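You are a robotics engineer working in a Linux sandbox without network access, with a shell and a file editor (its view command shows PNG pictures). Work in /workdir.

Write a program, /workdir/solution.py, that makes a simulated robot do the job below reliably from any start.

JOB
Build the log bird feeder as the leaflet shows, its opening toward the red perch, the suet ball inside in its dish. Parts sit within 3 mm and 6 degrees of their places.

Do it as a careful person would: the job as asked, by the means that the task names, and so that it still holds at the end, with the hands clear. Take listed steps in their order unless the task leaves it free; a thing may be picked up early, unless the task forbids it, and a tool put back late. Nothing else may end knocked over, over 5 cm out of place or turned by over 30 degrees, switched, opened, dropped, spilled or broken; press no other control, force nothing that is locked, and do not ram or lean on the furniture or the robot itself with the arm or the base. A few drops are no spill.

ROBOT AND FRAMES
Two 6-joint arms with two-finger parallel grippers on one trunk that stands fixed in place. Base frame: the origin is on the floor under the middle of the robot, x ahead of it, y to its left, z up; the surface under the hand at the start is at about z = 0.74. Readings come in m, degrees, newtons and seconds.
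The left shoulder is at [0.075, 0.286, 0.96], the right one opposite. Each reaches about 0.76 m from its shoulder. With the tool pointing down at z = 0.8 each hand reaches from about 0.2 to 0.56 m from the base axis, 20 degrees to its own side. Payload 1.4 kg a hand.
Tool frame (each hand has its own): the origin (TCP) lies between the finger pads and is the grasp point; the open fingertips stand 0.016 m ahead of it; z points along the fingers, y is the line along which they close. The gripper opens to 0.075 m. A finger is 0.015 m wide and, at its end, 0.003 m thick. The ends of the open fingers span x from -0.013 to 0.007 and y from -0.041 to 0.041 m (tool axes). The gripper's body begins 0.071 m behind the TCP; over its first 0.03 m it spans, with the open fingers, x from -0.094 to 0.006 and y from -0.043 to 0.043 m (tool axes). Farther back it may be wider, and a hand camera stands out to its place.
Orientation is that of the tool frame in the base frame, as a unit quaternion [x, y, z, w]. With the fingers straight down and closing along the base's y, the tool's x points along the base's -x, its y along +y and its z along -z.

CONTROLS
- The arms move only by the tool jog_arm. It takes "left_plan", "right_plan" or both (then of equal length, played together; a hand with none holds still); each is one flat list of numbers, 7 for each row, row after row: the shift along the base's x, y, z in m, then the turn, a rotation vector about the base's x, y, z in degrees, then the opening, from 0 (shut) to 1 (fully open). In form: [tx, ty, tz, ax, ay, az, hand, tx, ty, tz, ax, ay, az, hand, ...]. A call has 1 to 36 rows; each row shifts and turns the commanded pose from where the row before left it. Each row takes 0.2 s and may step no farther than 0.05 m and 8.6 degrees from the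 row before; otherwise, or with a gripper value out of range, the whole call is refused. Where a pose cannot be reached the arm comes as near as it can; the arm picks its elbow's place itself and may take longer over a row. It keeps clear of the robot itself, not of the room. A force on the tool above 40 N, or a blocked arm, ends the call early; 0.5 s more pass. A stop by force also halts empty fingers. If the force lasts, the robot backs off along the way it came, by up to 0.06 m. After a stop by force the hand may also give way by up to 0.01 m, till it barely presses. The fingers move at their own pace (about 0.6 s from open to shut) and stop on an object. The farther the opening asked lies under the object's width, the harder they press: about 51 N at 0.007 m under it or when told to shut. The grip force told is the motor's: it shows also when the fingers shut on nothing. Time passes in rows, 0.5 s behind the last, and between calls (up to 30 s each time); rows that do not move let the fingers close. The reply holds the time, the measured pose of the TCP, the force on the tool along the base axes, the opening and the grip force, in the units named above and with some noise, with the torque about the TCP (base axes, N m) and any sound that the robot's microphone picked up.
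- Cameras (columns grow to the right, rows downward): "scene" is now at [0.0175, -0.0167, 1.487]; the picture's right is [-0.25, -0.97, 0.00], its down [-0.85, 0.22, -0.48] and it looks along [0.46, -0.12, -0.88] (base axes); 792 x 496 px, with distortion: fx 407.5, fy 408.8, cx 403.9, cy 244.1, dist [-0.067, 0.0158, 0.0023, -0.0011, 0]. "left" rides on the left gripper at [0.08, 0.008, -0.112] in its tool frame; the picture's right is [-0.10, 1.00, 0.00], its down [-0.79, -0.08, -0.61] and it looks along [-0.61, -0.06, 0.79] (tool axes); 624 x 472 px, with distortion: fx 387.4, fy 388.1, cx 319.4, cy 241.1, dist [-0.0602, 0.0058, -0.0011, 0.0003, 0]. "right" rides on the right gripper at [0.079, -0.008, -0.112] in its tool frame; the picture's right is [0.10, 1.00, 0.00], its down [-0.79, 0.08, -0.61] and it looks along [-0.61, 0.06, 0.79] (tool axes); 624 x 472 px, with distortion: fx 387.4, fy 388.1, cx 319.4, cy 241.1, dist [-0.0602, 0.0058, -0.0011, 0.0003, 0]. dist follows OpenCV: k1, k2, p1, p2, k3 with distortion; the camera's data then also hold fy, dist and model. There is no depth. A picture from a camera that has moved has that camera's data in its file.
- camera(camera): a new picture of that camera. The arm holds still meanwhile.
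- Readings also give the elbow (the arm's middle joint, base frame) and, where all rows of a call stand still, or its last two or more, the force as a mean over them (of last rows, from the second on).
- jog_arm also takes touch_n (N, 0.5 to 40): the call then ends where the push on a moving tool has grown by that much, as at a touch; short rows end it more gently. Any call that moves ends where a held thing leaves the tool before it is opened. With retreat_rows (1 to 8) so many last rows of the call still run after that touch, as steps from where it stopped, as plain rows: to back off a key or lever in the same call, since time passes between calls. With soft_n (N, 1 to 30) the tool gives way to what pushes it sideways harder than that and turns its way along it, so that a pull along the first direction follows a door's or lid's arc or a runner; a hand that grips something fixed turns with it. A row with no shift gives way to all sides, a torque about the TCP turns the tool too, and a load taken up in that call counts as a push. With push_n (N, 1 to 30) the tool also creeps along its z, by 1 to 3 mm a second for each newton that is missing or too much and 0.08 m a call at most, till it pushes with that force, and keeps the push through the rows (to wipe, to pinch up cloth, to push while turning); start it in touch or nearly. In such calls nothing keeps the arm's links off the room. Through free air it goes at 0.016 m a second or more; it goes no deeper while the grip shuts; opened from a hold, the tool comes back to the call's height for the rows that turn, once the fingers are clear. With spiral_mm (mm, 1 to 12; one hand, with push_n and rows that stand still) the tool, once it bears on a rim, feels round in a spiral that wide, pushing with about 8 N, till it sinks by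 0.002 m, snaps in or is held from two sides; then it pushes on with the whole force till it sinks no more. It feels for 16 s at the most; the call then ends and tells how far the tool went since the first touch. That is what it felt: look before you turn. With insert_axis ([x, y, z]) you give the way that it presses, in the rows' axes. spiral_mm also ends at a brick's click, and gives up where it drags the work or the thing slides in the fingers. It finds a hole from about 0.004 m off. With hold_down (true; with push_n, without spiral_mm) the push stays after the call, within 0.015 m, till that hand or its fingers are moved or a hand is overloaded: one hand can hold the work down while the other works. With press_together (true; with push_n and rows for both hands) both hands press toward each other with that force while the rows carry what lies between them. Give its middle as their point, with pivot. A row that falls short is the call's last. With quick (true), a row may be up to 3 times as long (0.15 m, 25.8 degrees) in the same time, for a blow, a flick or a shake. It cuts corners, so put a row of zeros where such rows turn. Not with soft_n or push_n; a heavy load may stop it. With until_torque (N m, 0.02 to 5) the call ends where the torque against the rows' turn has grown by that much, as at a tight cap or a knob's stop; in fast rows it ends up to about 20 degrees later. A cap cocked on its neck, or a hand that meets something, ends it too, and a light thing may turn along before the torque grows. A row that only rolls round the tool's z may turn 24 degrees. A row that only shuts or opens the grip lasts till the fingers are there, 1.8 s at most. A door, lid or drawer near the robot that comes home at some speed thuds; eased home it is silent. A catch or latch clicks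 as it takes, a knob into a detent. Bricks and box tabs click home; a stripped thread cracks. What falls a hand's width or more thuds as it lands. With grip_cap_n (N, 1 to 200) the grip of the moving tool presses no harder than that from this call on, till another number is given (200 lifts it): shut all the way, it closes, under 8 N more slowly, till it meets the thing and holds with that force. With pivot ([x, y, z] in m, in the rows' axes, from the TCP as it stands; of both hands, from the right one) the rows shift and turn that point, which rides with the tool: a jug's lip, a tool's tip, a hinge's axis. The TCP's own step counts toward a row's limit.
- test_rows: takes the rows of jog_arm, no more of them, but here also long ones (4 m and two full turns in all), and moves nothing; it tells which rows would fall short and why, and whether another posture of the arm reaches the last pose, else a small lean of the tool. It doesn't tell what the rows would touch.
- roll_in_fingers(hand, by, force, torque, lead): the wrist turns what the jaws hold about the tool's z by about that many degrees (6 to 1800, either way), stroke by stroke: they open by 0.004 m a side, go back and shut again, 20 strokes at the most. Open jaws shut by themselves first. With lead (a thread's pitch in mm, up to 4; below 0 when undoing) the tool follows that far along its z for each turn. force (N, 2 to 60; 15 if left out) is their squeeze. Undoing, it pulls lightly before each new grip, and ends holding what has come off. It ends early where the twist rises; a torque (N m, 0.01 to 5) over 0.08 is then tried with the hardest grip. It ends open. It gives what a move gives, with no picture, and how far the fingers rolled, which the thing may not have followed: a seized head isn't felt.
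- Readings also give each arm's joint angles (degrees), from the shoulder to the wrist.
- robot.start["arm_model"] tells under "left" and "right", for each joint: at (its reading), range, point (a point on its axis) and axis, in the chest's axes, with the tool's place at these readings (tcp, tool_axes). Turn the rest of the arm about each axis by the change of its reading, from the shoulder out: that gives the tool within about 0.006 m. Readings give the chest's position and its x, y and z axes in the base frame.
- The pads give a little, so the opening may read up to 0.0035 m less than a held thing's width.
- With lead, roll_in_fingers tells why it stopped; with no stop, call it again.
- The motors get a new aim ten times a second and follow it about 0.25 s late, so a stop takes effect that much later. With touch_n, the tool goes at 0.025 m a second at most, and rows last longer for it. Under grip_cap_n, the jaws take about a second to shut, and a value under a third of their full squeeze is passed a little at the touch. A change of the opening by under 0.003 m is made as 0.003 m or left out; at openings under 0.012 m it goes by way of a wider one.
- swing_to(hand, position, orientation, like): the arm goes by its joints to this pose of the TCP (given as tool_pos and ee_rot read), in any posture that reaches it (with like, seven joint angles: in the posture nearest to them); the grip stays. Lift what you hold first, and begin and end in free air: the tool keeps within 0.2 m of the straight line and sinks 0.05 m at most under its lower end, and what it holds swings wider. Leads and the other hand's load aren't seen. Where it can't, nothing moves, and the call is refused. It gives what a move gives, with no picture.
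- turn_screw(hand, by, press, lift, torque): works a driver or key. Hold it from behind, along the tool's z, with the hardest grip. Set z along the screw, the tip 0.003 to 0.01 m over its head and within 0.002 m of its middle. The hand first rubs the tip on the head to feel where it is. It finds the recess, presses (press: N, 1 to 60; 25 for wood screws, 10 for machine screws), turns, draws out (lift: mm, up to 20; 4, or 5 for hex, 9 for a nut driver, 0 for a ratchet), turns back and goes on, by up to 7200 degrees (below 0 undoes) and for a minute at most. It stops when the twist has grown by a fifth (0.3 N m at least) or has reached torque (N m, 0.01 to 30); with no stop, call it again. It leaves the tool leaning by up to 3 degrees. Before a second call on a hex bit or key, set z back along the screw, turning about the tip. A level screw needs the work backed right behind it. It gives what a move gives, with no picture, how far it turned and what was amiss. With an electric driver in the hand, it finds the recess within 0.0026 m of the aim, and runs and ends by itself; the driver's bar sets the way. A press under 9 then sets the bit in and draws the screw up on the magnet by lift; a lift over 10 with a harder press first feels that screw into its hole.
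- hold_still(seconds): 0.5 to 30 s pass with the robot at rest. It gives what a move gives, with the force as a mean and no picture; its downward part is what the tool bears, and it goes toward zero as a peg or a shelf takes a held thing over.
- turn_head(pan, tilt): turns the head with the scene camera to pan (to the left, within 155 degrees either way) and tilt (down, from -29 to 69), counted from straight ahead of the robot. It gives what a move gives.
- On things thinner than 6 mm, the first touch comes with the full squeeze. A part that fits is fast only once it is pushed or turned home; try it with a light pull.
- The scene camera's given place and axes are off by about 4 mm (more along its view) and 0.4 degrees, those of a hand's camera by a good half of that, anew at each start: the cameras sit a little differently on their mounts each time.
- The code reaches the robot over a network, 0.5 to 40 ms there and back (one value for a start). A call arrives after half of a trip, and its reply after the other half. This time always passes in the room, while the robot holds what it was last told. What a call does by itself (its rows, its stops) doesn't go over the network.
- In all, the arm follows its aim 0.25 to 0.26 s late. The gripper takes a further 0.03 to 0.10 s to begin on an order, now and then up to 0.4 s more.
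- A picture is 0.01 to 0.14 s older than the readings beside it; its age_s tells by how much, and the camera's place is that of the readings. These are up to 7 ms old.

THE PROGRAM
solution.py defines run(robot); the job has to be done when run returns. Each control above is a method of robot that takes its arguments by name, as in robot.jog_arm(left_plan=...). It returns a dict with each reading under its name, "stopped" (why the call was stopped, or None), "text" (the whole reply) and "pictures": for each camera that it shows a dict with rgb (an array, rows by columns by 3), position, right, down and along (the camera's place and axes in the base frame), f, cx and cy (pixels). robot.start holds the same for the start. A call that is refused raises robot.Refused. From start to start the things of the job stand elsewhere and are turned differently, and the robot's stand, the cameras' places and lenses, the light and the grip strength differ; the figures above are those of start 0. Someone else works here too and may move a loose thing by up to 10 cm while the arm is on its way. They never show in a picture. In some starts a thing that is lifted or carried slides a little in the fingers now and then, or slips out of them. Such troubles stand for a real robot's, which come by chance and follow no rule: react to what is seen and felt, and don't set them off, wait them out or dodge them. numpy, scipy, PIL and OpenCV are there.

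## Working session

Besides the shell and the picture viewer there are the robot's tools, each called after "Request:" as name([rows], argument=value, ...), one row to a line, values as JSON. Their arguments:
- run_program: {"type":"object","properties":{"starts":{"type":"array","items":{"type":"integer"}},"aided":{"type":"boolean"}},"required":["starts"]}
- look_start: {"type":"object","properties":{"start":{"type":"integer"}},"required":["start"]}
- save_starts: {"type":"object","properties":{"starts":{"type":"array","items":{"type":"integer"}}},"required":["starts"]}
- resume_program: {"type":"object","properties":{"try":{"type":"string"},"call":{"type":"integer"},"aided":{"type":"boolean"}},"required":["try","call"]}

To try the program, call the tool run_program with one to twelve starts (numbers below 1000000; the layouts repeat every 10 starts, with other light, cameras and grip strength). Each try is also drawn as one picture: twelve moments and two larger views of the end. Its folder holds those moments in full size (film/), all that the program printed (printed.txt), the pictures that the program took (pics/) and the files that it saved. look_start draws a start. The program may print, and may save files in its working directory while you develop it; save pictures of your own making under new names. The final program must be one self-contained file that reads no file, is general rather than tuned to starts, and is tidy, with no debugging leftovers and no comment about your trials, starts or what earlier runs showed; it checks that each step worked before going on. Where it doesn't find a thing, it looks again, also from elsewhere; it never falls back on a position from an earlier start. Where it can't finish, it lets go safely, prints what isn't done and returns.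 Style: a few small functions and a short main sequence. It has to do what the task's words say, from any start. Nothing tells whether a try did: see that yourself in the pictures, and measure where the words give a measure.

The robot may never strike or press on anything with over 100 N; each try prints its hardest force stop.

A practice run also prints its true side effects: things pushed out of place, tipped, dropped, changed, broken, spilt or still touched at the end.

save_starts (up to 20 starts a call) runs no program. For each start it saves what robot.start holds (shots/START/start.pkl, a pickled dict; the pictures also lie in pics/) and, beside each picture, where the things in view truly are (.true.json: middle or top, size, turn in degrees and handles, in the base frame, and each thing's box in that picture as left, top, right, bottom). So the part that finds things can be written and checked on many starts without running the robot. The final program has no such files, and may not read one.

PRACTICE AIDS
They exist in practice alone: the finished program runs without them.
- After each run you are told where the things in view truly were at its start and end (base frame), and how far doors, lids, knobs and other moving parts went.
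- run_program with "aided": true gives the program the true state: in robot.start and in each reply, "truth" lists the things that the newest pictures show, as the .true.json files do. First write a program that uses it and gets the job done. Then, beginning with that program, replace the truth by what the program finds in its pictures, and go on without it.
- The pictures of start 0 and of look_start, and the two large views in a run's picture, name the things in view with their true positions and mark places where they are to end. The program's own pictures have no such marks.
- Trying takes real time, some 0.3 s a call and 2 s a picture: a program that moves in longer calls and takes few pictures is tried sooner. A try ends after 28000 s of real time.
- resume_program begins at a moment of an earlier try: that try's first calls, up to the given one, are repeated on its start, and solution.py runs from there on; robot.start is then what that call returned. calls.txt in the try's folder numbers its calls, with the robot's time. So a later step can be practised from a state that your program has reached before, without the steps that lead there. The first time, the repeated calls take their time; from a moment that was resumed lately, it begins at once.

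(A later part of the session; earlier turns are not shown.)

```bash
cd /workdir; cat src/h_work.py
```

```text
# ---------------------------------------------------------------- what the robot knows of the table

COLOUR_GROUPS = [["leaflet"], ["base"], ["roof"] * 2, ["ridge"], ["long"] * 3 + ["stub"] * 2,
                 ["gable"] * 2 + ["cross"] * 4 + ["ball"], ["turret"], ["dish"]]
LOOK_ALIKES = {"cross": "gable", "gable": "cross"}
SEATED_SPREAD = spread([0.6, 0.6, 0.3], [0.6, 0.3, 0.5])
UNSEATED_SPREAD = spread([5, 3, 4], [8, 4, 3])
GRIPPED_SPREAD = spread([1, 0.7, 1], [0.6, 1, 0.6])
HELD_SPREAD = spread([1.5, 0.1, 1.5], [0.2, 1.5, 0.2])
SLID_SPREAD = spread([5, 0.05, 5], [0.1, 10, 0.1])


class Bench:
    """The two arms, the things on the table, and the looks that keep their poses up to date."""

    def __init__(self, robot):
        self.robot, self.arms = robot, [Arm(robot, side) for side in SIDE]
        self.limbs = [body for arm in self.arms for body in arm.bodies]
        self.things, self.strays, self.seated = [], [], {}
        self.table, self.outlines, self.strangers = None, [], list(self.arms)
        self.dice = np.random.default_rng(0)

    @property
    def base(self):
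        return next(iter(self.loose("base")), None)

    @property
    def holder(self):
        return next((arm for arm in self.arms if arm.held), None)

    @property
    def due(self):
        return next((step for step in STEPS if step.number not in self.seated), None)

    def loose(self, *kinds):
        return [thing for thing in self.things if thing.kind in kinds and not thing.parent]

    def missing(self, kinds):
        return list((Counter(kinds) - Counter(thing.kind for thing in self.things)).elements())

    def around(self, part):
        return [thing for thing in self.things if thing is not part] + self.limbs

    def other(self, arm):
        return self.arms[arm is self.arms[0]]

    def nearer_arm(self, point):
        return min(self.arms, key=lambda arm: length(point - arm.shoulder[:3, 3]))

    def ground(self, without=(), also=()):
        return Ground(self.table, [thing for thing in self.things if thing not in without] + list(also))

    def route(self, arm, posture):
        return way_to(arm, posture, self.ground([arm.held], self.other(arm).bodies))

    def park(self, arm):
        if length(arm.aim - arm.rest) > 0.1:
            arm.follow([arm.rest] if self.table is None else self.route(arm, arm.rest))

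    def forget(self, part):
        """Marks a part as gone astray, so that the next survey searches for it."""
        part.attach(None)
        self.things.remove(part)
        self.strays.append(part)
        self.seated = {number: other for number, other in self.seated.items() if other is not part}

    def head_view(self):
        picture = self.robot.camera(camera="scene")["pictures"]["scene"]
        return View(picture, Body(camera_pose(picture)))

    def survey(self):
        """Looks over the table with the arms out of the way, and from elsewhere for what is missing or astray."""
        for part in [thing for thing in self.things if thing.parent]:
            if part not in [*self.seated.values(), *(arm.held for arm in self.arms)]:
                self.forget(part)
        for arm in sorted(self.arms, key=lambda arm: bool(arm.held)):
            self.park(arm)
        known, view, (pan, tilt) = list(self.things), self.head_view(), self.robot.start["head pan, tilt"]
        if not self.take_stock(view):
            for aside in (-20, 20):
                self.robot.turn_head(pan=pan + aside, tilt=tilt - 5)
                self.take_stock(self.head_view())
            self.robot.turn_head(pan=pan, tilt=tilt)
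        if not self.base:
            raise Trouble("the base is not to be seen")
        while self.strangers:
            self.get_to_know(self.strangers[-1])
            self.strangers.pop()
        if not self.holder:
            self.round_up(view, [thing for thing in self.loose(*FACES) if thing not in known])

    def take_stock(self, view):
        """Forgets what is no longer in its place, searches the bare table for what is missing and tells whether all is found."""
        if self.table is None:
            self.table = on_plane(view, cloth_outline(view))[:, :2]
        if self.base:
            self.follow_up(view)
        search = Search(view, self.things + self.limbs)
        for group in COLOUR_GROUPS:
            self.things += search.find(self.missing(group))
            if group == ["leaflet"]:
                search.keep_within(cloth_outline(view))
        for thing in self.loose("leaflet", *FACES):
            thing.prior = thing.local, leeway(thing, 3, 0.2 / thing.shape.high[0])
        return not self.missing(sum(COLOUR_GROUPS, []))

    def follow_up(self, view):
        """Fits the known things to a view from the head."""
        def attempt():
            priors = {thing: (thing.local, leeway(thing, 3, 3)) for thing in self.things if not thing.parent}
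            self.outlines = fit([view], self.things, priors, (4, 2), self.limbs)[0]
            return self.support(house)[0], self.outlines, {thing: thing.local for thing in priors}

        house = [self.base, *self.seated.values()]
        best = attempt()
        if best[0] < 0.4:
            align_roughly(view, house, self.base, leeway(self.base, 50, 15), self.limbs)
            best = max(best, attempt(), key=itemgetter(0))
        _, self.outlines, poses = best
        place(poses)
        for part in self.loose(*FACES):
            if not self.seen(part, 0.42):
                self.forget(part)

    def round_up(self, view, found):
        """Looks closely for each part that is missing or was astray, as it may lie on something."""
        kinds = Counter(self.missing(step.kind for step in STEPS)) | Counter(stray.kind for stray in self.strays)
        for kind in kinds.elements():
            leads = [part for part in found if part.kind == kind][:1]
            self.things, found = ([thing for thing in things if thing not in leads] for things in (self.things, found))
            strays, clues = [stray for stray in self.strays if stray.kind == kind][:1], Clues(view, self.around(None))
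            guesses = [part.local for part in leads] + tumbled_poses([clues], kind)[:1] + [stray.local for stray in strays]
            self.strays = [stray for stray in self.strays if stray not in strays]
            elsewhere = on_table(*self.dice.uniform((0.25, -0.6), (0.7, 0.5)), 0)
            self.things += self.inspect(kind, clues, [*guesses, elsewhere]) or leads
        for step in STEPS:
            for part in self.loose(step.kind):
                if step.number not in self.seated and self.sits(part, step):
                    self.put_in_seat(part, step)
                    self.seated[step.number] = part

    def inspect(self, kind, from_head, guesses):
        """Views each place where a part may be from two sides, until it is found."""
        for T in guesses:
            point = np.minimum(apply(T, SHAPES[kind].middle), [1, 1, TABLE_Z + 0.08]) + 0.07 * UP
            arm, clues = self.nearer_arm(point), [from_head]
            for aside in (-40, 40):
                self.watch(arm, point, arm.bearing(point) + aside, 0.22, 0)
                self.look(arm)
                clues.append(Clues(self.outlines[0].view, self.around(None)))
            self.park(arm)
            if part := locate(clues, kind, guesses, self.things):
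                part.prior, part.inspected = (part.local, leeway(part, 3, 3)), True
                return [part]

    def seat_of(self, part, step):
        """Of the seat's equal poses the one nearest to the part's, in the base's frame."""
        return min(step.seat @ symmetries(part.kind), key=lambda T: length(offset(self.base.world @ T, part.world)[3:]))

    def put_in_seat(self, part, step):
        part.local, part.parent = self.seat_of(part, step), self.base
        part.prior = part.local, spread([3, 3, 0.5], 0.5) if part.kind == "ball" else SEATED_SPREAD

    def sits(self, part, step):
        middle = pose(part.shape.middle)
        error = offset(self.base.world @ self.seat_of(part, step) @ middle, part.world @ middle)
        return length(error[:3]) < 0.006 if part.kind == "ball" else length(error[:3]) < 0.0027 and length(error[3:]) < 4 * DEG

    def support(self, things):
        shares, amounts = np.array([outline.support(things) for outline in self.outlines]).T
        return shares @ amounts / (amounts.sum() + 1e-6), amounts.sum()

    def seen(self, thing, share=0.28):
        """Whether the last look agrees with the thing's pose, or had no view of it."""
        found, amount = self.support([thing])
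        return found > share * FAINT_EDGES.get(thing.kind, 1) or amount < 4

    def look(self, *arms, at=None, guesses=()):
        """Fits the hands and the things around them to new pictures; a part looked at may have moved."""
        views = [View(arm.picture(), arm.camera) for arm in arms]
        hands = {arm.hand: arm.expect() for arm in arms}
        things = [t for t in self.things if any(v.holds(v.project(apply(t.world, t.shape.spots)), -30).any() for v in views)]
        things = things or [self.base]
        movers = [body for body in dict.fromkeys(b for thing in things for b in thing.chain()) if body.prior]
        before = {body: body.local for body in [*hands, *movers]}
        held = [arm.held for arm in self.arms if arm.held]
        standing = [thing for thing in things if thing not in held]

        def attempt(poses, searches=(), reaches=(10, 5, 3, 2)):
            place(poses)
            for search in searches:
                align_roughly(*search)
            self.outlines, doubts = fit(views, things, hands | {body: body.prior for body in movers}, reaches, self.limbs)
            return self.support(things)[0], self.outlines, doubts, {body: body.local for body in before}

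        best = attempt(before)
        searches = [(outline.view, standing, hand, doubt, self.limbs + held) for outline, (hand, (_, doubt)) in zip(self.outlines, hands.items())
                    if outline.support(standing)[0] < 0.45 or doubt[:3, :3].trace() > 0.007 ** 2]
        if searches:
            best = max(best, attempt(before, searches), key=itemgetter(0))
        place(best[3])
        if at in things and self.find_again(views, at, guesses):
            best = attempt({}, reaches=(4, 2))
        share, self.outlines, doubts, _ = best
        if share < 0.2:
            return place(before)
        for arm in arms:
            arm.learn(doubts[arm.hand])
        for thing in standing:
            if thing.prior and not thing.parent:
                thing.prior = thing.local, doubts[thing] + leeway(thing, 0.5, 0.4)

    def find_again(self, views, part, guesses):
        """Tests whether a part has slid in the fingers, been moved on the table or missed its seat."""
        mover = part if part.prior else part.parent
        freedom = SLID_SPREAD if mover is not part else UNSEATED_SPREAD if part.parent else leeway(part, 12, 10)
        moved_on = refit(views, part, mover, freedom, self.around(part), guesses)
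        if moved_on:
            mover.prior = mover.local, mover.prior[1]
        return moved_on

    def mistaken(self, part):
        """Whether the last look shows the part to be its look-alike, in which case all such parts are sorted anew."""
        if part.kind not in LOOK_ALIKES or part.parent:
            return False
        search, kinds = Search(self.outlines[0].view, self.around(part)), (part.kind, LOOK_ALIKES[part.kind])
        (own, _, _), (other, sure, twin) = (search.judged(kind, part.local) for kind in kinds)
        if sure and other > 1.3 * own:
            self.things = [thing for thing in self.things if thing not in self.loose(*kinds)] + [twin]
        return twin in self.things

    def watch(self, arm, point, bearing, distance, best_tilt=26):
        """Points an arm's camera at a point, looking along about that bearing."""
        arm.grip = FULL_OPENING
        aside, tilt, farther = np.meshgrid([-24, -12, 0, 12, 24], range(0, 56, 6), [0, 0.02, 0.05])
        sight = turn("y", -30) @ shift(z=-distance - farther) @ turn("y", 30) @ pose(-MOUNTS[arm.side][:3, 3])
        tools = (pose(point) @ turn("z", bearing + aside) @ turn("y", -tilt) @ DOWN @ sight).reshape(-1, 4, 4)
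        cost = effort(arm, shift(z=-0.015) @ tools, arm.grip, self.ground(also=self.other(arm).bodies), 0.015)
        cost += (farther * 10 + np.abs(tilt - best_tilt) / 40 + (aside / 35) ** 2).ravel()
        if np.isfinite(cost.min()):
            arm.follow(self.route(arm, arm.angles_for(tools[cost.argmin()])))

    def get_to_know(self, arm):
        """Looks at the table from several postures to learn the arm's errors."""
        near = sorted(self.things, key=lambda thing: length(thing.world[:2, 3] - arm.shoulder[:2, 3]))[:8]
        bearings = sorted(arm.bearing(thing.middle) for thing in near)
        postures = np.array([(bearings[4], 30, 80, 62, 0, 0), (bearings[2], 35, 85, 45, 0, 70), (bearings[5], 22, 108, 22, 0, -35)]) * DEG
        pictures = []
        for posture in postures[::-1]:
            arm.follow(self.route(arm, posture))
            pictures.append(arm.picture())
        arm.find_fingers(pictures)
        for posture in postures:
            arm.follow(self.route(arm, posture))
            self.look(arm)
        self.park(arm)


def place(poses):
    for body, local in poses.items():
        body.local = local


# ---------------------------------------------------------------- handling the parts

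GRIP_FORCE = {"ball": 3.5, "dish": 16, "turret": 25}
AIM_CHANGES = np.array([(0, 0), (0, 0), (-3, 0), (3, 0), (0, 2), (0, -2)]) * MM


def stray(points, T, wanted, way):
    """How far points at one pose lie from those at another: the most across a way, and the most along it."""
    apart = apply(T, points) - apply(wanted, points)
    return length(apart - np.outer(apart @ way, way)).max(), (apart @ way).max()


def confirm(bench, part, expected_at):
    if bench.mistaken(part):
        raise Trouble(f"what was taken for a {part.kind} is none")
    if not bench.seen(part, 0.12 if part.inspected else 0.28) or length(part.middle - expected_at) > 0.025:
        bench.forget(part)
        raise Trouble(f"the {part.kind} is not where it was")


def hover(bench, arm, part, goal, way, tolerance, helpers=(), first_gap=0.0):
    """Travels to where goal() says, from the given way, and corrects by sight until the hand is there."""
    was_at = part.middle
    for attempt in range(5):
        gap = first_gap * (attempt == 0)
        start = pose(way * (gap + 0.015)) @ goal()
        far = length(offset(start, arm.hand.world) * [1, 1, 1, 0.2, 0.2, 0.2]) > 0.04
        arm.glide(pose(way * gap) @ goal(), start, bench.route(arm, arm.angles_for(start))[:-1] if far else ())
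        arm.aim = arm.q + arm.lag
        bench.look(arm, *helpers, at=part)
        if not part.parent:
            confirm(bench, part, was_at)
        points = apply(arm.held_pose(), arm.held.shape.corners * 0.7) if arm.held else PAD
        if stray(points, arm.hand.world, goal(), way)[0] < tolerance and not gap:
            return


def close_on(arm, part, hold, approach):
    miss = offset(part.world @ approach, arm.hand.world) * [1, 0, 1, 0, 1, 0]
    for force in (7, 200):
        arm.set_grip(0, grip_cap_n=min(force, GRIP_FORCE.get(part.kind, force)))
    if arm.opening < hold.width * 0.6:
        arm.set_grip(hold.width + 0.02)
        raise Trouble(f"the fingers missed the {part.kind}")
    arm.held, arm.good_hold = part, np.allclose(hold.tools, approach, atol=0.15)
    arm.pinch.local, arm.pinch.prior = PINCH, (PINCH, GRIPPED_SPREAD)
    part.local, part.parent, part.prior = inverse(hold.tools @ nudge(miss) @ PINCH), arm.pinch, None


def measure_hold(bench, arm, *helpers):
    bench.look(arm, *helpers, at=arm.held)
    arm.pinch.prior = arm.pinch.local, HELD_SPREAD


def let_go(arm, way, distance=0.045, onto=None):
    part, arm.held = arm.held, None
    if part.parent is arm.pinch:
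        part.attach(onto)
        part.prior = part.local, spread(1, 1)
    arm.set_grip(arm.opening + RELEASE_GAP)
    arm.glide(pose(way * distance) @ arm.hand.world, pace=0.3)


def pick_up(bench, arm, part, pick):
    arm.grip = pick.opening
    hover(bench, arm, part, lambda: shift(z=0.045) @ part.world @ pick.approach, UP, 0.005)
    for _ in range(3):
        start = shift(z=0.04) @ part.world @ pick.approach
        arm.glide(part.world @ pick.approach, start, [arm.angles_for(start)])
        bench.look(arm)
        if stray(PAD, arm.hand.world, part.world @ pick.approach, UP)[0] < 0.003:
            break
    for _ in range(3):
        if arm.force[2] > 9:
            arm.glide(shift(z=0.002) @ arm.hand.world)
    close_on(arm, part, pick, pick.approach)
    arm.glide(shift(z=0.045) @ arm.hand.world, pace=0.3)
    measure_hold(bench, arm)


def draw_near(bench, arm, part):
    """Hooks the shut fingertips behind a part that is too far to grasp, and slides it toward the shoulder."""
    spots = apply(part.world, part.shape.spots)
    spot = min(spots[spots[:, 2] > part.middle[2]], key=lambda point: length((point - arm.shoulder[:3, 3])[:2]))
    homeward = unit((arm.shoulder[:3, 3] - spot) * [1, 1, 0])
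    tip = np.r_[(0.8 * spot + 0.2 * part.middle - 0.021 * homeward)[:2], TABLE_Z + 0.008]
    tools = pose(tip) @ turn("z", arm.bearing(tip)) @ turn("y", range(-75, -20, 5)) @ DOWN @ shift(-0.008, 0, -0.016)
    hook = inverse(part.world) @ tools[(strain(arm, tools) + 4 * tools[:, 2, 2]).argmin()]
    arm.grip = 0
    hover(bench, arm, part, lambda: shift(z=0.05) @ part.world @ hook, UP, 0.005, first_gap=0.05)
    for step in (0 * UP, 0.005 * homeward - 0.01 * UP, 0.1 * homeward - 0.01 * UP, 0.1 * homeward + 0.06 * UP):
        arm.glide(pose(step) @ part.world @ hook)
    bench.things.remove(part)


def set_down(bench, arm, spot):
    part = arm.held
    hover(bench, arm, part, lambda: shift(z=0.015) @ spot @ inverse(arm.held_pose()), UP, 0.008)
    arm.glide(spot @ inverse(arm.held_pose()))
    let_go(arm, UP)
    part.local = spot


def set_in(bench, arm, target, step):
    """Lowers the held part into its seat, and lets go once it is seen to have engaged."""
    part, helper, way = arm.held, bench.other(arm), (bench.base.world @ step.seat)[:3, 2]
    arm.follow(bench.route(arm, arm.angles_for(pose(way * (step.depth + 0.03)) @ target @ inverse(arm.held_pose()))), 0.8)
    bench.watch(helper, apply(target, part.shape.middle), -55 * SIDE[helper.side], 0.38)
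    bench.look(arm, helper, at=part)
    if bench.support([bench.base, *bench.seated.values()])[0] < 0.2:
        raise Trouble("the base is not where it was")
    for change in AIM_CHANGES:
        aim = target @ shift(*change)
        hover(bench, arm, part, lambda: pose(way * (step.depth + 0.002)) @ aim @ inverse(arm.held_pose()), way, 0.0015, [helper])
        arm.glide(aim @ inverse(arm.held_pose()), pace=0.12)
        bench.look(arm, helper, at=part)
        if stray(part.shape.corners * 0.6, part.world, target, way)[1] < step.depth * 0.33:
            break
        arm.glide(pose(way * (step.depth + 0.01)) @ arm.hand.world)
    else:
        arm.good_hold = False
        raise Trouble(f"the {part.kind} does not go into its seat")
    from_above = abs(arm.hand.world[:3, 1] @ way) < 0.5
    let_go(arm, way if from_above else -arm.hand.world[:3, 2], onto=bench.base)


def check_seat(bench, arm, part, step):
    """Looks with both hands whether a part that was let go sits in its seat."""
    let_go_at = part.local
    for bearing in (None, 50, 0):
        if bearing is not None:
            bench.watch(arm, part.middle, -bearing * SIDE[arm.side], 0.24)
        bench.put_in_seat(part, step)
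        bench.look(arm, bench.other(arm), at=part, guesses=[let_go_at])
        if bench.sits(part, step) and bench.seen(part, 0.2):
            bench.seated[step.number] = part
            return
    raise Trouble(f"the {part.kind} does not sit right")


def hand_over(bench, giver, meeting, hold):
    part, taker = giver.held, bench.other(giver)
    giver.follow(bench.route(giver, giver.angles_for(meeting @ inverse(giver.held_pose()))), 0.8)
    taker.grip, way = min(hold.width + 0.025, FULL_OPENING), -(part.world @ hold.tools)[:3, 2]
    hover(bench, taker, part, lambda: part.world @ hold.tools @ shift(z=-0.04), way, 0.0025, [giver], 0.025)
    taker.glide(part.world @ hold.tools)
    bench.look(taker, giver)
    close_on(taker, part, hold, hold.tools)
    let_go(giver, -giver.hand.world[:3, 2], 0.06)
    measure_hold(bench, taker, giver)
    bench.park(giver)


def recover(bench):
    """After trouble: draws the hands back and looks over the table."""
    for arm in sorted(bench.arms, key=lambda arm: bool(arm.held)):
        if length(arm.aim - arm.rest) < 0.1:
            continue
        if not arm.held:
            arm.set_grip(max(arm.grip, arm.opening + RELEASE_GAP * (arm.grip == 0)))
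        arm.glide(shift(z=0.03) @ arm.hand.world if arm.held else arm.hand.world @ shift(z=-0.04))
    bench.survey()


# ---------------------------------------------------------------- the job

MOST_TRIES = 16


def easiest(bench, parts, ground):
    """Of some parts the one that is easiest to pick up: the cost, the part and each arm's picks."""
    for skews in (3, 60):
        options = [(part, [(arm, picks_of(part, arm, ground, skews)) for arm in bench.arms]) for part in parts]
        best = min(((min(picks.cost.min(initial=99) for _, picks in each), part, each) for part, each in options), key=itemgetter(0))
        if best[0] < EASY:
            break
    return best


def neighbours(bench, thing, distance):
    return [part for part in bench.loose(*FACES) if 0 < length((part.world - thing.world)[:2, 3]) < distance]


def walled_in_later(bench):
    """A part behind the base that the finished walls would make hard to reach."""
    house = [Body(step.seat, step.kind, bench.base) for step in STEPS]
    for part in neighbours(bench, bench.base, 0.28):
        due = max(i for i, step in enumerate(STEPS) if step.kind == part.kind)
        if part.world[0, 3] > bench.base.world[0, 3] + 0.04:
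            later = easiest(bench, [part], bench.ground(also=house[:due]))[0]
            if later > EASY + 1 and later > easiest(bench, [part], bench.ground())[0] * 1.2 + 2:
                return part


def in_the_way(bench, part, cost):
    """A neighbour that is better moved before the part is picked up."""
    for thing in neighbours(bench, part, 0.17) if cost > 2 * EASY else ():
        if easiest(bench, [part], bench.ground([thing]))[0] + easiest(bench, [thing], bench.ground())[0] + EASY < cost:
            return thing


def propped_up(bench):
    """The highest of the parts that have fallen onto other things."""
    return max((part for part in bench.loose(*FACES) if not lies_flat(part)), key=lambda part: part.middle[2], default=None)


def journey(bench, part, to_seat=True):
    seat = bench.base.world @ bench.due.seat if to_seat and part.kind == bench.due.kind else None
    return Journey(part.kind, seat, bench.arms, bench.ground([part]))


def fetch(bench):
    """Picks up the part that is due, or one that has to be moved before it."""
    part = propped_up(bench) or walled_in_later(bench)
    if not part:
        if not bench.loose(bench.due.kind):
            raise Trouble(f"the {bench.due.kind} is not to be seen")
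        cost, part, _ = easiest(bench, bench.loose(bench.due.kind), bench.ground())
        part = in_the_way(bench, part, cost) or part
    leg = journey(bench, part).next_leg(easiest(bench, [part], bench.ground())[2])
    arm = bench.nearer_arm(part.middle)
    far = length((part.middle - arm.shoulder[:3, 3])[:2]) > 0.55
    if not leg.action or (far and part.kind == "roof" and leg.hold.cost > EASY):
        draw_near(bench, arm, part)
    else:
        pick_up(bench, leg.arm, part, leg.hold)


def carry_on(bench):
    """Takes the held part one leg further: to its seat if it is due, else to a handier place."""
    arm, step = bench.holder, bench.due
    part, hold = arm.held, Holds(inverse(arm.held_pose())[None], np.array([arm.opening]), np.zeros(1))
    plan = journey(bench, part, arm.good_hold)
    leg = plan.next_leg([(arm, hold)])
    if leg.action == "seat":
        set_in(bench, arm, leg.target, step)
        check_seat(bench, arm, part, step)
    elif leg.action == "hand":
        hand_over(bench, arm, leg.target, leg.taker_hold)
    else:
        set_down(bench, arm, leg.target if leg.action else plan.last_resort(arm))


def advance(bench):
    if not bench.holder:
        fetch(bench)
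    if bench.holder:
        carry_on(bench)
    if not bench.holder:
        bench.survey()


def went_well(action, bench):
    try:
        action(bench)
        return True
    except (Trouble, bench.robot.Refused) as trouble:
        print(f"Trouble: {trouble}")
        return False


def carry_out(action, bench):
    """Does something or recovers from its trouble; tells whether the work can go on."""
    return any(went_well(attempt, bench) for attempt in (action, recover, recover, recover))


def run(robot):
    bench, tries = Bench(robot), Counter()
    going = carry_out(Bench.survey, bench)
    while going and bench.due and tries[bench.due.number] < MOST_TRIES:
        tries[bench.due.number] += 1
        going = carry_out(advance, bench)
    if bench.holder:
        bench.holder.good_hold = False
        carry_out(advance, bench)
    if bench.due:
        print("Not done:", ", ".join(step.kind for step in STEPS if step.number not in bench.seated))
```

```bash
cd /workdir; cat src/a_geometry.py src/e_kinematics.py src/f_arm.py
```

```text
import functools
import itertools
import math
from collections import Counter, namedtuple
from operator import itemgetter

import cv2
import numpy as np
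from scipy.linalg import block_diag
from scipy.spatial import ConvexHull
from scipy.spatial.transform import Rotation

MM = 0.001
DEG = math.pi / 180
TABLE_Z = 0.74
UP = np.array([0, 0, 1.0])
SIDE = {"left": 1, "right": -1}


# ---------------------------------------------------------------- poses (4 x 4, m and degrees)

def pose(position=(0, 0, 0), axes=np.eye(3)):
    T = np.eye(4)
    T[:3, :3], T[:3, 3] = axes, position
    return T


def shift(x=0.0, y=0.0, z=0.0):
    T = np.zeros((*np.broadcast(x, y, z).shape, 4, 4)) + np.eye(4)
    T[..., 0, 3], T[..., 1, 3], T[..., 2, 3] = x, y, z
    return T


def turn(axis, degrees):
    i, j = {"x": (1, 2), "y": (2, 0), "z": (0, 1)}[axis]
    T, angle = np.zeros((*np.shape(degrees), 4, 4)) + np.eye(4), np.radians(degrees)
    T[..., i, i] = T[..., j, j] = np.cos(angle)
    T[..., j, i], T[..., i, j] = np.sin(angle), -np.sin(angle)
    return T


inverse = np.linalg.inv


def apply(T, points):
    return np.asarray(points) @ T[..., :3, :3].swapaxes(-1, -2) + (T[..., None, :3, 3] if T.ndim > 2 else T[:3, 3])


def nudge(step):
    """The pose that a shift and a rotation vector (radians) stand for."""
    return pose(step[:3], cv2.Rodrigues(np.array(step[3:], float))[0])


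def offset(A, B):
    """The step, in A's axes, that leads from pose A to pose B."""
    D = inverse(A) @ B
    return np.r_[D[:3, 3], Rotation.from_matrix(D[:3, :3]).as_rotvec()]


def on_table(x, y, yaw):
    return shift(x, y, TABLE_Z) @ turn("z", yaw)


def yaw_of(T):
    return math.atan2(T[1, 0], T[0, 0]) / DEG


def spread(mm, degrees):
    """Covariance of a step from its standard deviations."""
    return np.diag(np.r_[np.ones(3) * mm * MM, np.ones(3) * degrees * DEG] ** 2)


def length(v):
    return np.sqrt((np.asarray(v) ** 2).sum(-1))


def unit(v):
    return v / (length(v)[..., None] + 1e-12)


DOWN = turn("y", 180)
# ---------------------------------------------------------------- kinematics (joint angles in radians, in batches)

UPPER_ARM, FOREARM, ELBOW_BEND = 0.264, math.hypot(0.245, 0.06), math.atan2(0.06, 0.245)
WRIST_LINK, WRIST_TO_TCP = 0.074, np.array([0.044, 0, 0.1663])
JOINT_LOW = np.array([-120, -60, 18, -86, -86, -116]) * DEG
JOINT_HIGH = np.array([120, 114, 160, 86, 86, 116]) * DEG
LINKS = [(shift(), 2), (shift(0.02), 1), (shift(z=UPPER_ARM) @ turn("y", -90), 1),
         (shift(0.245, 0, 0.06) @ turn("y", -90), 1), (shift(z=-WRIST_LINK), 0), (shift(), 2)]


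def joint_frames(q):
    """The frames of the six joints and of the tool, seen from the shoulder."""
    T, frames = np.eye(4), []
    for (link, axis), angle in zip(LINKS, np.moveaxis(np.asarray(q), -1, 0)):
        i, j = (axis + 1) % 3, (axis + 2) % 3
        R = np.tile(np.eye(4), (*np.shape(angle), 1, 1))
        R[..., i, i] = R[..., j, j] = np.cos(angle)
        R[..., j, i], R[..., i, j] = np.sin(angle), -np.sin(angle)
        T = T @ link @ R
        frames.append(T)
    return frames + [T @ DOWN @ pose(WRIST_TO_TCP)]


def forward(q):
    return joint_frames(q)[-1]


def backward(T):
    """Joint angles for tool poses seen from the shoulder; the arm comes out stretched where they are out of reach."""
    x, y, z = np.moveaxis(T[..., :3, 3] - T[..., :3, :3] @ WRIST_TO_TCP, -1, 0)
    swing = np.arctan2(y, x)
    c, s = np.cos(swing)[..., None], np.sin(swing)[..., None]
    M = T[..., :3, :3] @ DOWN[:3, :3]
    ahead, aside = c * M[..., 0, :] + s * M[..., 1, :], c * M[..., 1, :] - s * M[..., 0, :]
    pitch = np.arctan2(ahead[..., 2], M[..., 2, 2])
    out, up = np.hypot(x, y) - 0.02 + WRIST_LINK * np.sin(pitch), z + WRIST_LINK * np.cos(pitch)
    cosine = (out ** 2 + up ** 2 - UPPER_ARM ** 2 - FOREARM ** 2) / (2 * UPPER_ARM * FOREARM)
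    bend = np.arccos(np.clip(cosine, -1, math.cos(5 * DEG)))
    lift = np.arctan2(out, up) - np.arctan2(FOREARM * np.sin(bend), UPPER_ARM + FOREARM * cosine)
    return np.stack([swing, lift, bend + ELBOW_BEND, pitch + math.pi - lift - bend - ELBOW_BEND,
                     np.arcsin(np.clip(-aside[..., 2], -1, 1)), np.arctan2(aside[..., 0], aside[..., 1])], -1)


def jacobian(q):
    """The tool's step, in its own axes, for each joint's turn."""
    *frames, tool = joint_frames(q)
    axes = np.array([F[:3, axis] for F, (_, axis) in zip(frames, LINKS)])
    levers = np.array([tool[:3, 3] - F[:3, 3] for F in frames])
    return np.c_[np.cross(axes, levers) @ tool[:3, :3], axes @ tool[:3, :3]].T


def weight_levers(q):
    """The lever (m) that the hand's weight has about each joint."""
    *frames, tool = joint_frames(q)
    middle = tool[..., :3, :] @ [-0.035, 0, -0.1, 1]
    return np.stack([np.cross(middle - F[..., :3, 3], F[..., :3, axis])[..., 2]
                     for F, (_, axis) in zip(frames, LINKS)], -1)
# ---------------------------------------------------------------- one arm

MOUNTS = {side: nudge(np.r_[np.multiply(place, MM), np.multiply(lean, DEG)]) for side, place, lean in (
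    ("left", (79.45, 7.85, -111.88), (-28.44, -31.35, 91.77)),
    ("right", (80.54, -8.78, -111.35), (-30.57, -27.72, 81.09)))}
FULL_OPENING = 0.075
PINCH = shift(0.001, 0, 0.008)
JOINT_FRICTION = np.array([0.1, 0.3, 0.3, 0.5, 0.6, 0.45]) * DEG

# How far the true arm may be from its readings: the shoulder's place, each joint's zero, its sag and its play
# under the hand's weight, the tool's place, and a rest that holds for nearby postures only.
ERROR_SIZES = np.sqrt(np.r_[spread(10, 1).diagonal(), (np.array([1.5, 1.5, 2, 3.5, 3, 3]) * DEG) ** 2,
                            (np.array([0.01, 1.5, 2, 4, 4, 4]) * DEG) ** 2,
                            (np.array([0.01, 0.01, 0.01, 0.5, 0.5, 0.4]) * DEG) ** 2,
                            spread(1.5, 0.4).diagonal(), spread(1.5, 0.45).diagonal()])


class Trouble(Exception):
    """A step did not go as planned."""


def camera_pose(picture):
    axes = np.array([picture[name] for name in ("right", "down", "along")]).T
    return pose(picture["position"], Rotation.from_matrix(axes).as_matrix())


class Arm:
    """Moves one arm by joint angles and learns from its camera where the hand truly is."""

    def __init__(self, robot, side):
        self.robot, self.side = robot, side
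        self.shoulder = shift(0.06, 0.3 * SIDE[side], robot.start["chest position"][2])
        self.errors, self.doubt = np.zeros((6, 6)), np.diag(ERROR_SIZES ** 2)
        self.forearm, self.wrist, self.hand = (Body(np.eye(4), kind) for kind in ("forearm", "wrist", "palm"))
        self.camera = Body(MOUNTS[side], None, self.hand)
        self.fingers = [Body(np.eye(4), "finger", self.hand) for _ in range(2)]
        self.bodies = [self.forearm, self.wrist, self.hand, *self.fingers]
        self.pinch = Body(PINCH, None, self.hand)
        self.held, self.good_hold = None, True
        self.grip, self.lag = FULL_OPENING, JOINT_FRICTION
        self.read(robot.start)
        self.aim = self.seen_at = self.q

    def read(self, reply):
        tool = pose(reply[self.side + "_tool_pos"], Rotation.from_quat(reply[self.side + "_ee_rot"]).as_matrix())
        self.q, self.opening = backward(inverse(self.shoulder) @ tool), reply[self.side + "_opening"]
        self.force = np.array(reply[self.side + "_wrist_force"])
        self.forearm.local, self.wrist.local, self.hand.local = self.links_at(self.q)
        for finger, sign in zip(self.fingers, (1, -1)):
            finger.local = np.diag([1, sign, 1, 1]) @ shift(y=self.opening / 2)

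    def loads(self, q):
        levers = weight_levers(q)
        return np.stack([np.ones_like(levers), levers, np.tanh(levers / 0.008)], -2)

    def links_at(self, q):
        """The true poses of forearm, wrist and tool at these readings."""
        frames = joint_frames(q + (self.loads(q) * self.errors[1:4]).sum(-2))
        return self.shoulder @ nudge(self.errors[0]) @ [frames[2], frames[3], frames[6] @ nudge(self.errors[4:].sum(0))]

    def tool_at(self, q):
        return self.links_at(q)[2]

    def true_angles(self, T):
        return backward(inverse(self.shoulder @ nudge(self.errors[0])) @ T @ inverse(nudge(self.errors[4:].sum(0))))

    def angles_for(self, T):
        """The readings at which the tool truly has these poses, or comes near them."""
        q = self.true_angles(T)
        return np.clip(q - (self.loads(q - self.errors[1]) * self.errors[1:4]).sum(-2), JOINT_LOW, JOINT_HIGH)

    def sensitivity(self):
        T, J = forward(self.q), jacobian(self.q)
        back = T[:3, :3].T
        carried = np.block([[back, back @ np.cross(T[:3, 3], np.eye(3))], [0 * back, back]])
        return np.hstack([carried, *(J * load for load in self.loads(self.q)), np.eye(6), np.eye(6)])

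    def expect(self):
        """The pose that the hand should have now, and its covariance."""
        kept = np.r_[np.ones(30), np.full(6, 0.9 * math.exp(-length(self.q - self.seen_at) / 0.6))]
        self.errors[5] *= kept[-1]
        self.doubt = self.doubt * np.outer(kept, kept) + np.diag((1 - kept ** 2) * ERROR_SIZES ** 2)
        self.seen_at, self.hand.local, H = self.q, self.tool_at(self.q), self.sensitivity()
        return self.hand.local, H @ self.doubt @ H.T

    def learn(self, doubt):
        """Takes over the hand's pose as a fit has left it."""
        H, seen = self.sensitivity(), self.hand.local
        before = H @ self.doubt @ H.T
        gain = self.doubt @ H.T @ np.linalg.inv(before)
        for _ in range(3):
            self.errors += (gain @ offset(self.tool_at(self.q), seen)).reshape(6, 6)
        self.doubt -= gain @ (before - doubt) @ gain.T

    @property
    def rest(self):
        """A posture out of the head's view; what the hand holds stays over the table."""
        return np.array([SIDE[self.side] * (25 if self.held else 80), 0, 103, 68, 0, 0]) * DEG

    def bearing(self, point):
        return math.atan2(*(point - self.shoulder[:3, 3])[1::-1]) / DEG

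    def held_pose(self):
        return self.pinch.local @ self.held.local

    def picture(self):
        picture = self.robot.camera(camera=self.side)["pictures"][self.side]
        self.q = backward(inverse(self.shoulder) @ camera_pose(picture) @ inverse(MOUNTS[self.side]))
        return picture

    def find_fingers(self, pictures):
        """Measures how the camera sits on its mount: in the mean of unlike pictures only the fingers stay dark."""
        view, mount = View(pictures[0] | {"rgb": np.mean([p["rgb"] for p in pictures], 0)}, self.camera), MOUNTS[self.side]
        view.chances[..., METAL] = np.interp(colour_features(view.rgb)[..., 0], (-0.5, -0.1), (1, 0))
        view.chances[..., CLOTH] = 1 - view.chances[..., METAL]

        def rated(start):
            self.camera.local = start
            outlines, _ = fit([view], self.fingers, {self.camera: (mount, spread([2, 2, 3], 0.25))}, (20, 12, 8, 5, 3), [self.hand])
            return outlines[0].support(self.fingers)[0], self.camera.local

        starts = [mount @ pose(np.multiply(step, MM)) for step in [(0, 0, 0), *box((-2, 2), (-2, 2), (-4, 4))]]
        self.camera.local = max(map(rated, starts), key=itemgetter(0))[1]

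    def follow(self, path, pace=1.0, **options):
        """Goes straight from one set of joint angles to the next, at that share of the greatest speed."""
        rows = []
        for (a, b), share in zip(itertools.pairwise([self.aim, *path]), np.broadcast_to(pace, len(path))):
            fine = self.steps(a, b, 20)
            most = max(length(fine[:, :3]).max() / 0.045, length(fine[:, 3:]).max() / 8, np.abs(b - a).max() / 4)
            rows += list(self.steps(a, b, max(1, math.ceil(20 * most / share))))
        self.aim = path[-1]
        for part in np.array_split(np.c_[rows, np.full(len(rows), self.grip / FULL_OPENING)], math.ceil(len(rows) / 36)):
            reply = self.robot.jog_arm(**{self.side + "_plan": part.ravel().tolist()}, **options)
            self.read(self.robot.hold_still(seconds=1.5) if reply["stopped"] else reply)
            if self.held and self.opening < 0.0025:
                part, self.held, self.aim = self.held, None, self.q
                raise Trouble(f"the {part.kind} has slipped out of the fingers")
            if reply["stopped"]:
                self.aim = self.q
                raise Trouble(f"the {self.side} arm {reply['stopped']}")

    @staticmethod
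    def steps(a, b, count):
        T = forward(np.linspace(a, b, count + 1))
        turns = Rotation.from_matrix(T[1:, :3, :3] @ T[:-1, :3, :3].transpose(0, 2, 1))
        return np.c_[np.diff(T[:, :3, 3], axis=0), turns.as_rotvec(degrees=True)]

    def line(self, start, goal):
        step = offset(start, goal)
        shares = np.linspace(0, 1, 2 + int(length(step[:3]) / 0.007))
        return self.angles_for(np.array([start @ nudge(step * share) for share in shares]))

    def glide(self, goal, start=None, via=(), pace=0.2):
        """Moves the tool straight. From a given start, all joints first take up their play, so the stroke repeats well."""
        q = self.line(self.hand.world if start is None else start, goal)
        moving = np.abs(q[-1] - q[0]) > 0.7 * JOINT_FRICTION
        self.lag = np.where(moving, np.sign(q[-1] - q[0]) * JOINT_FRICTION, self.lag)
        run_up = [] if start is None else [*via, q[0] - 2.5 * self.lag, q[0] - 2.5 * self.lag, q[0] + self.lag]
        self.follow([*run_up, *(q[1:] + self.lag)], [0.8] * len(run_up) + [pace] * (len(q) - 1))

    def set_grip(self, opening, **options):
        self.grip = min(opening, FULL_OPENING)
        self.follow([self.aim], **options)
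```

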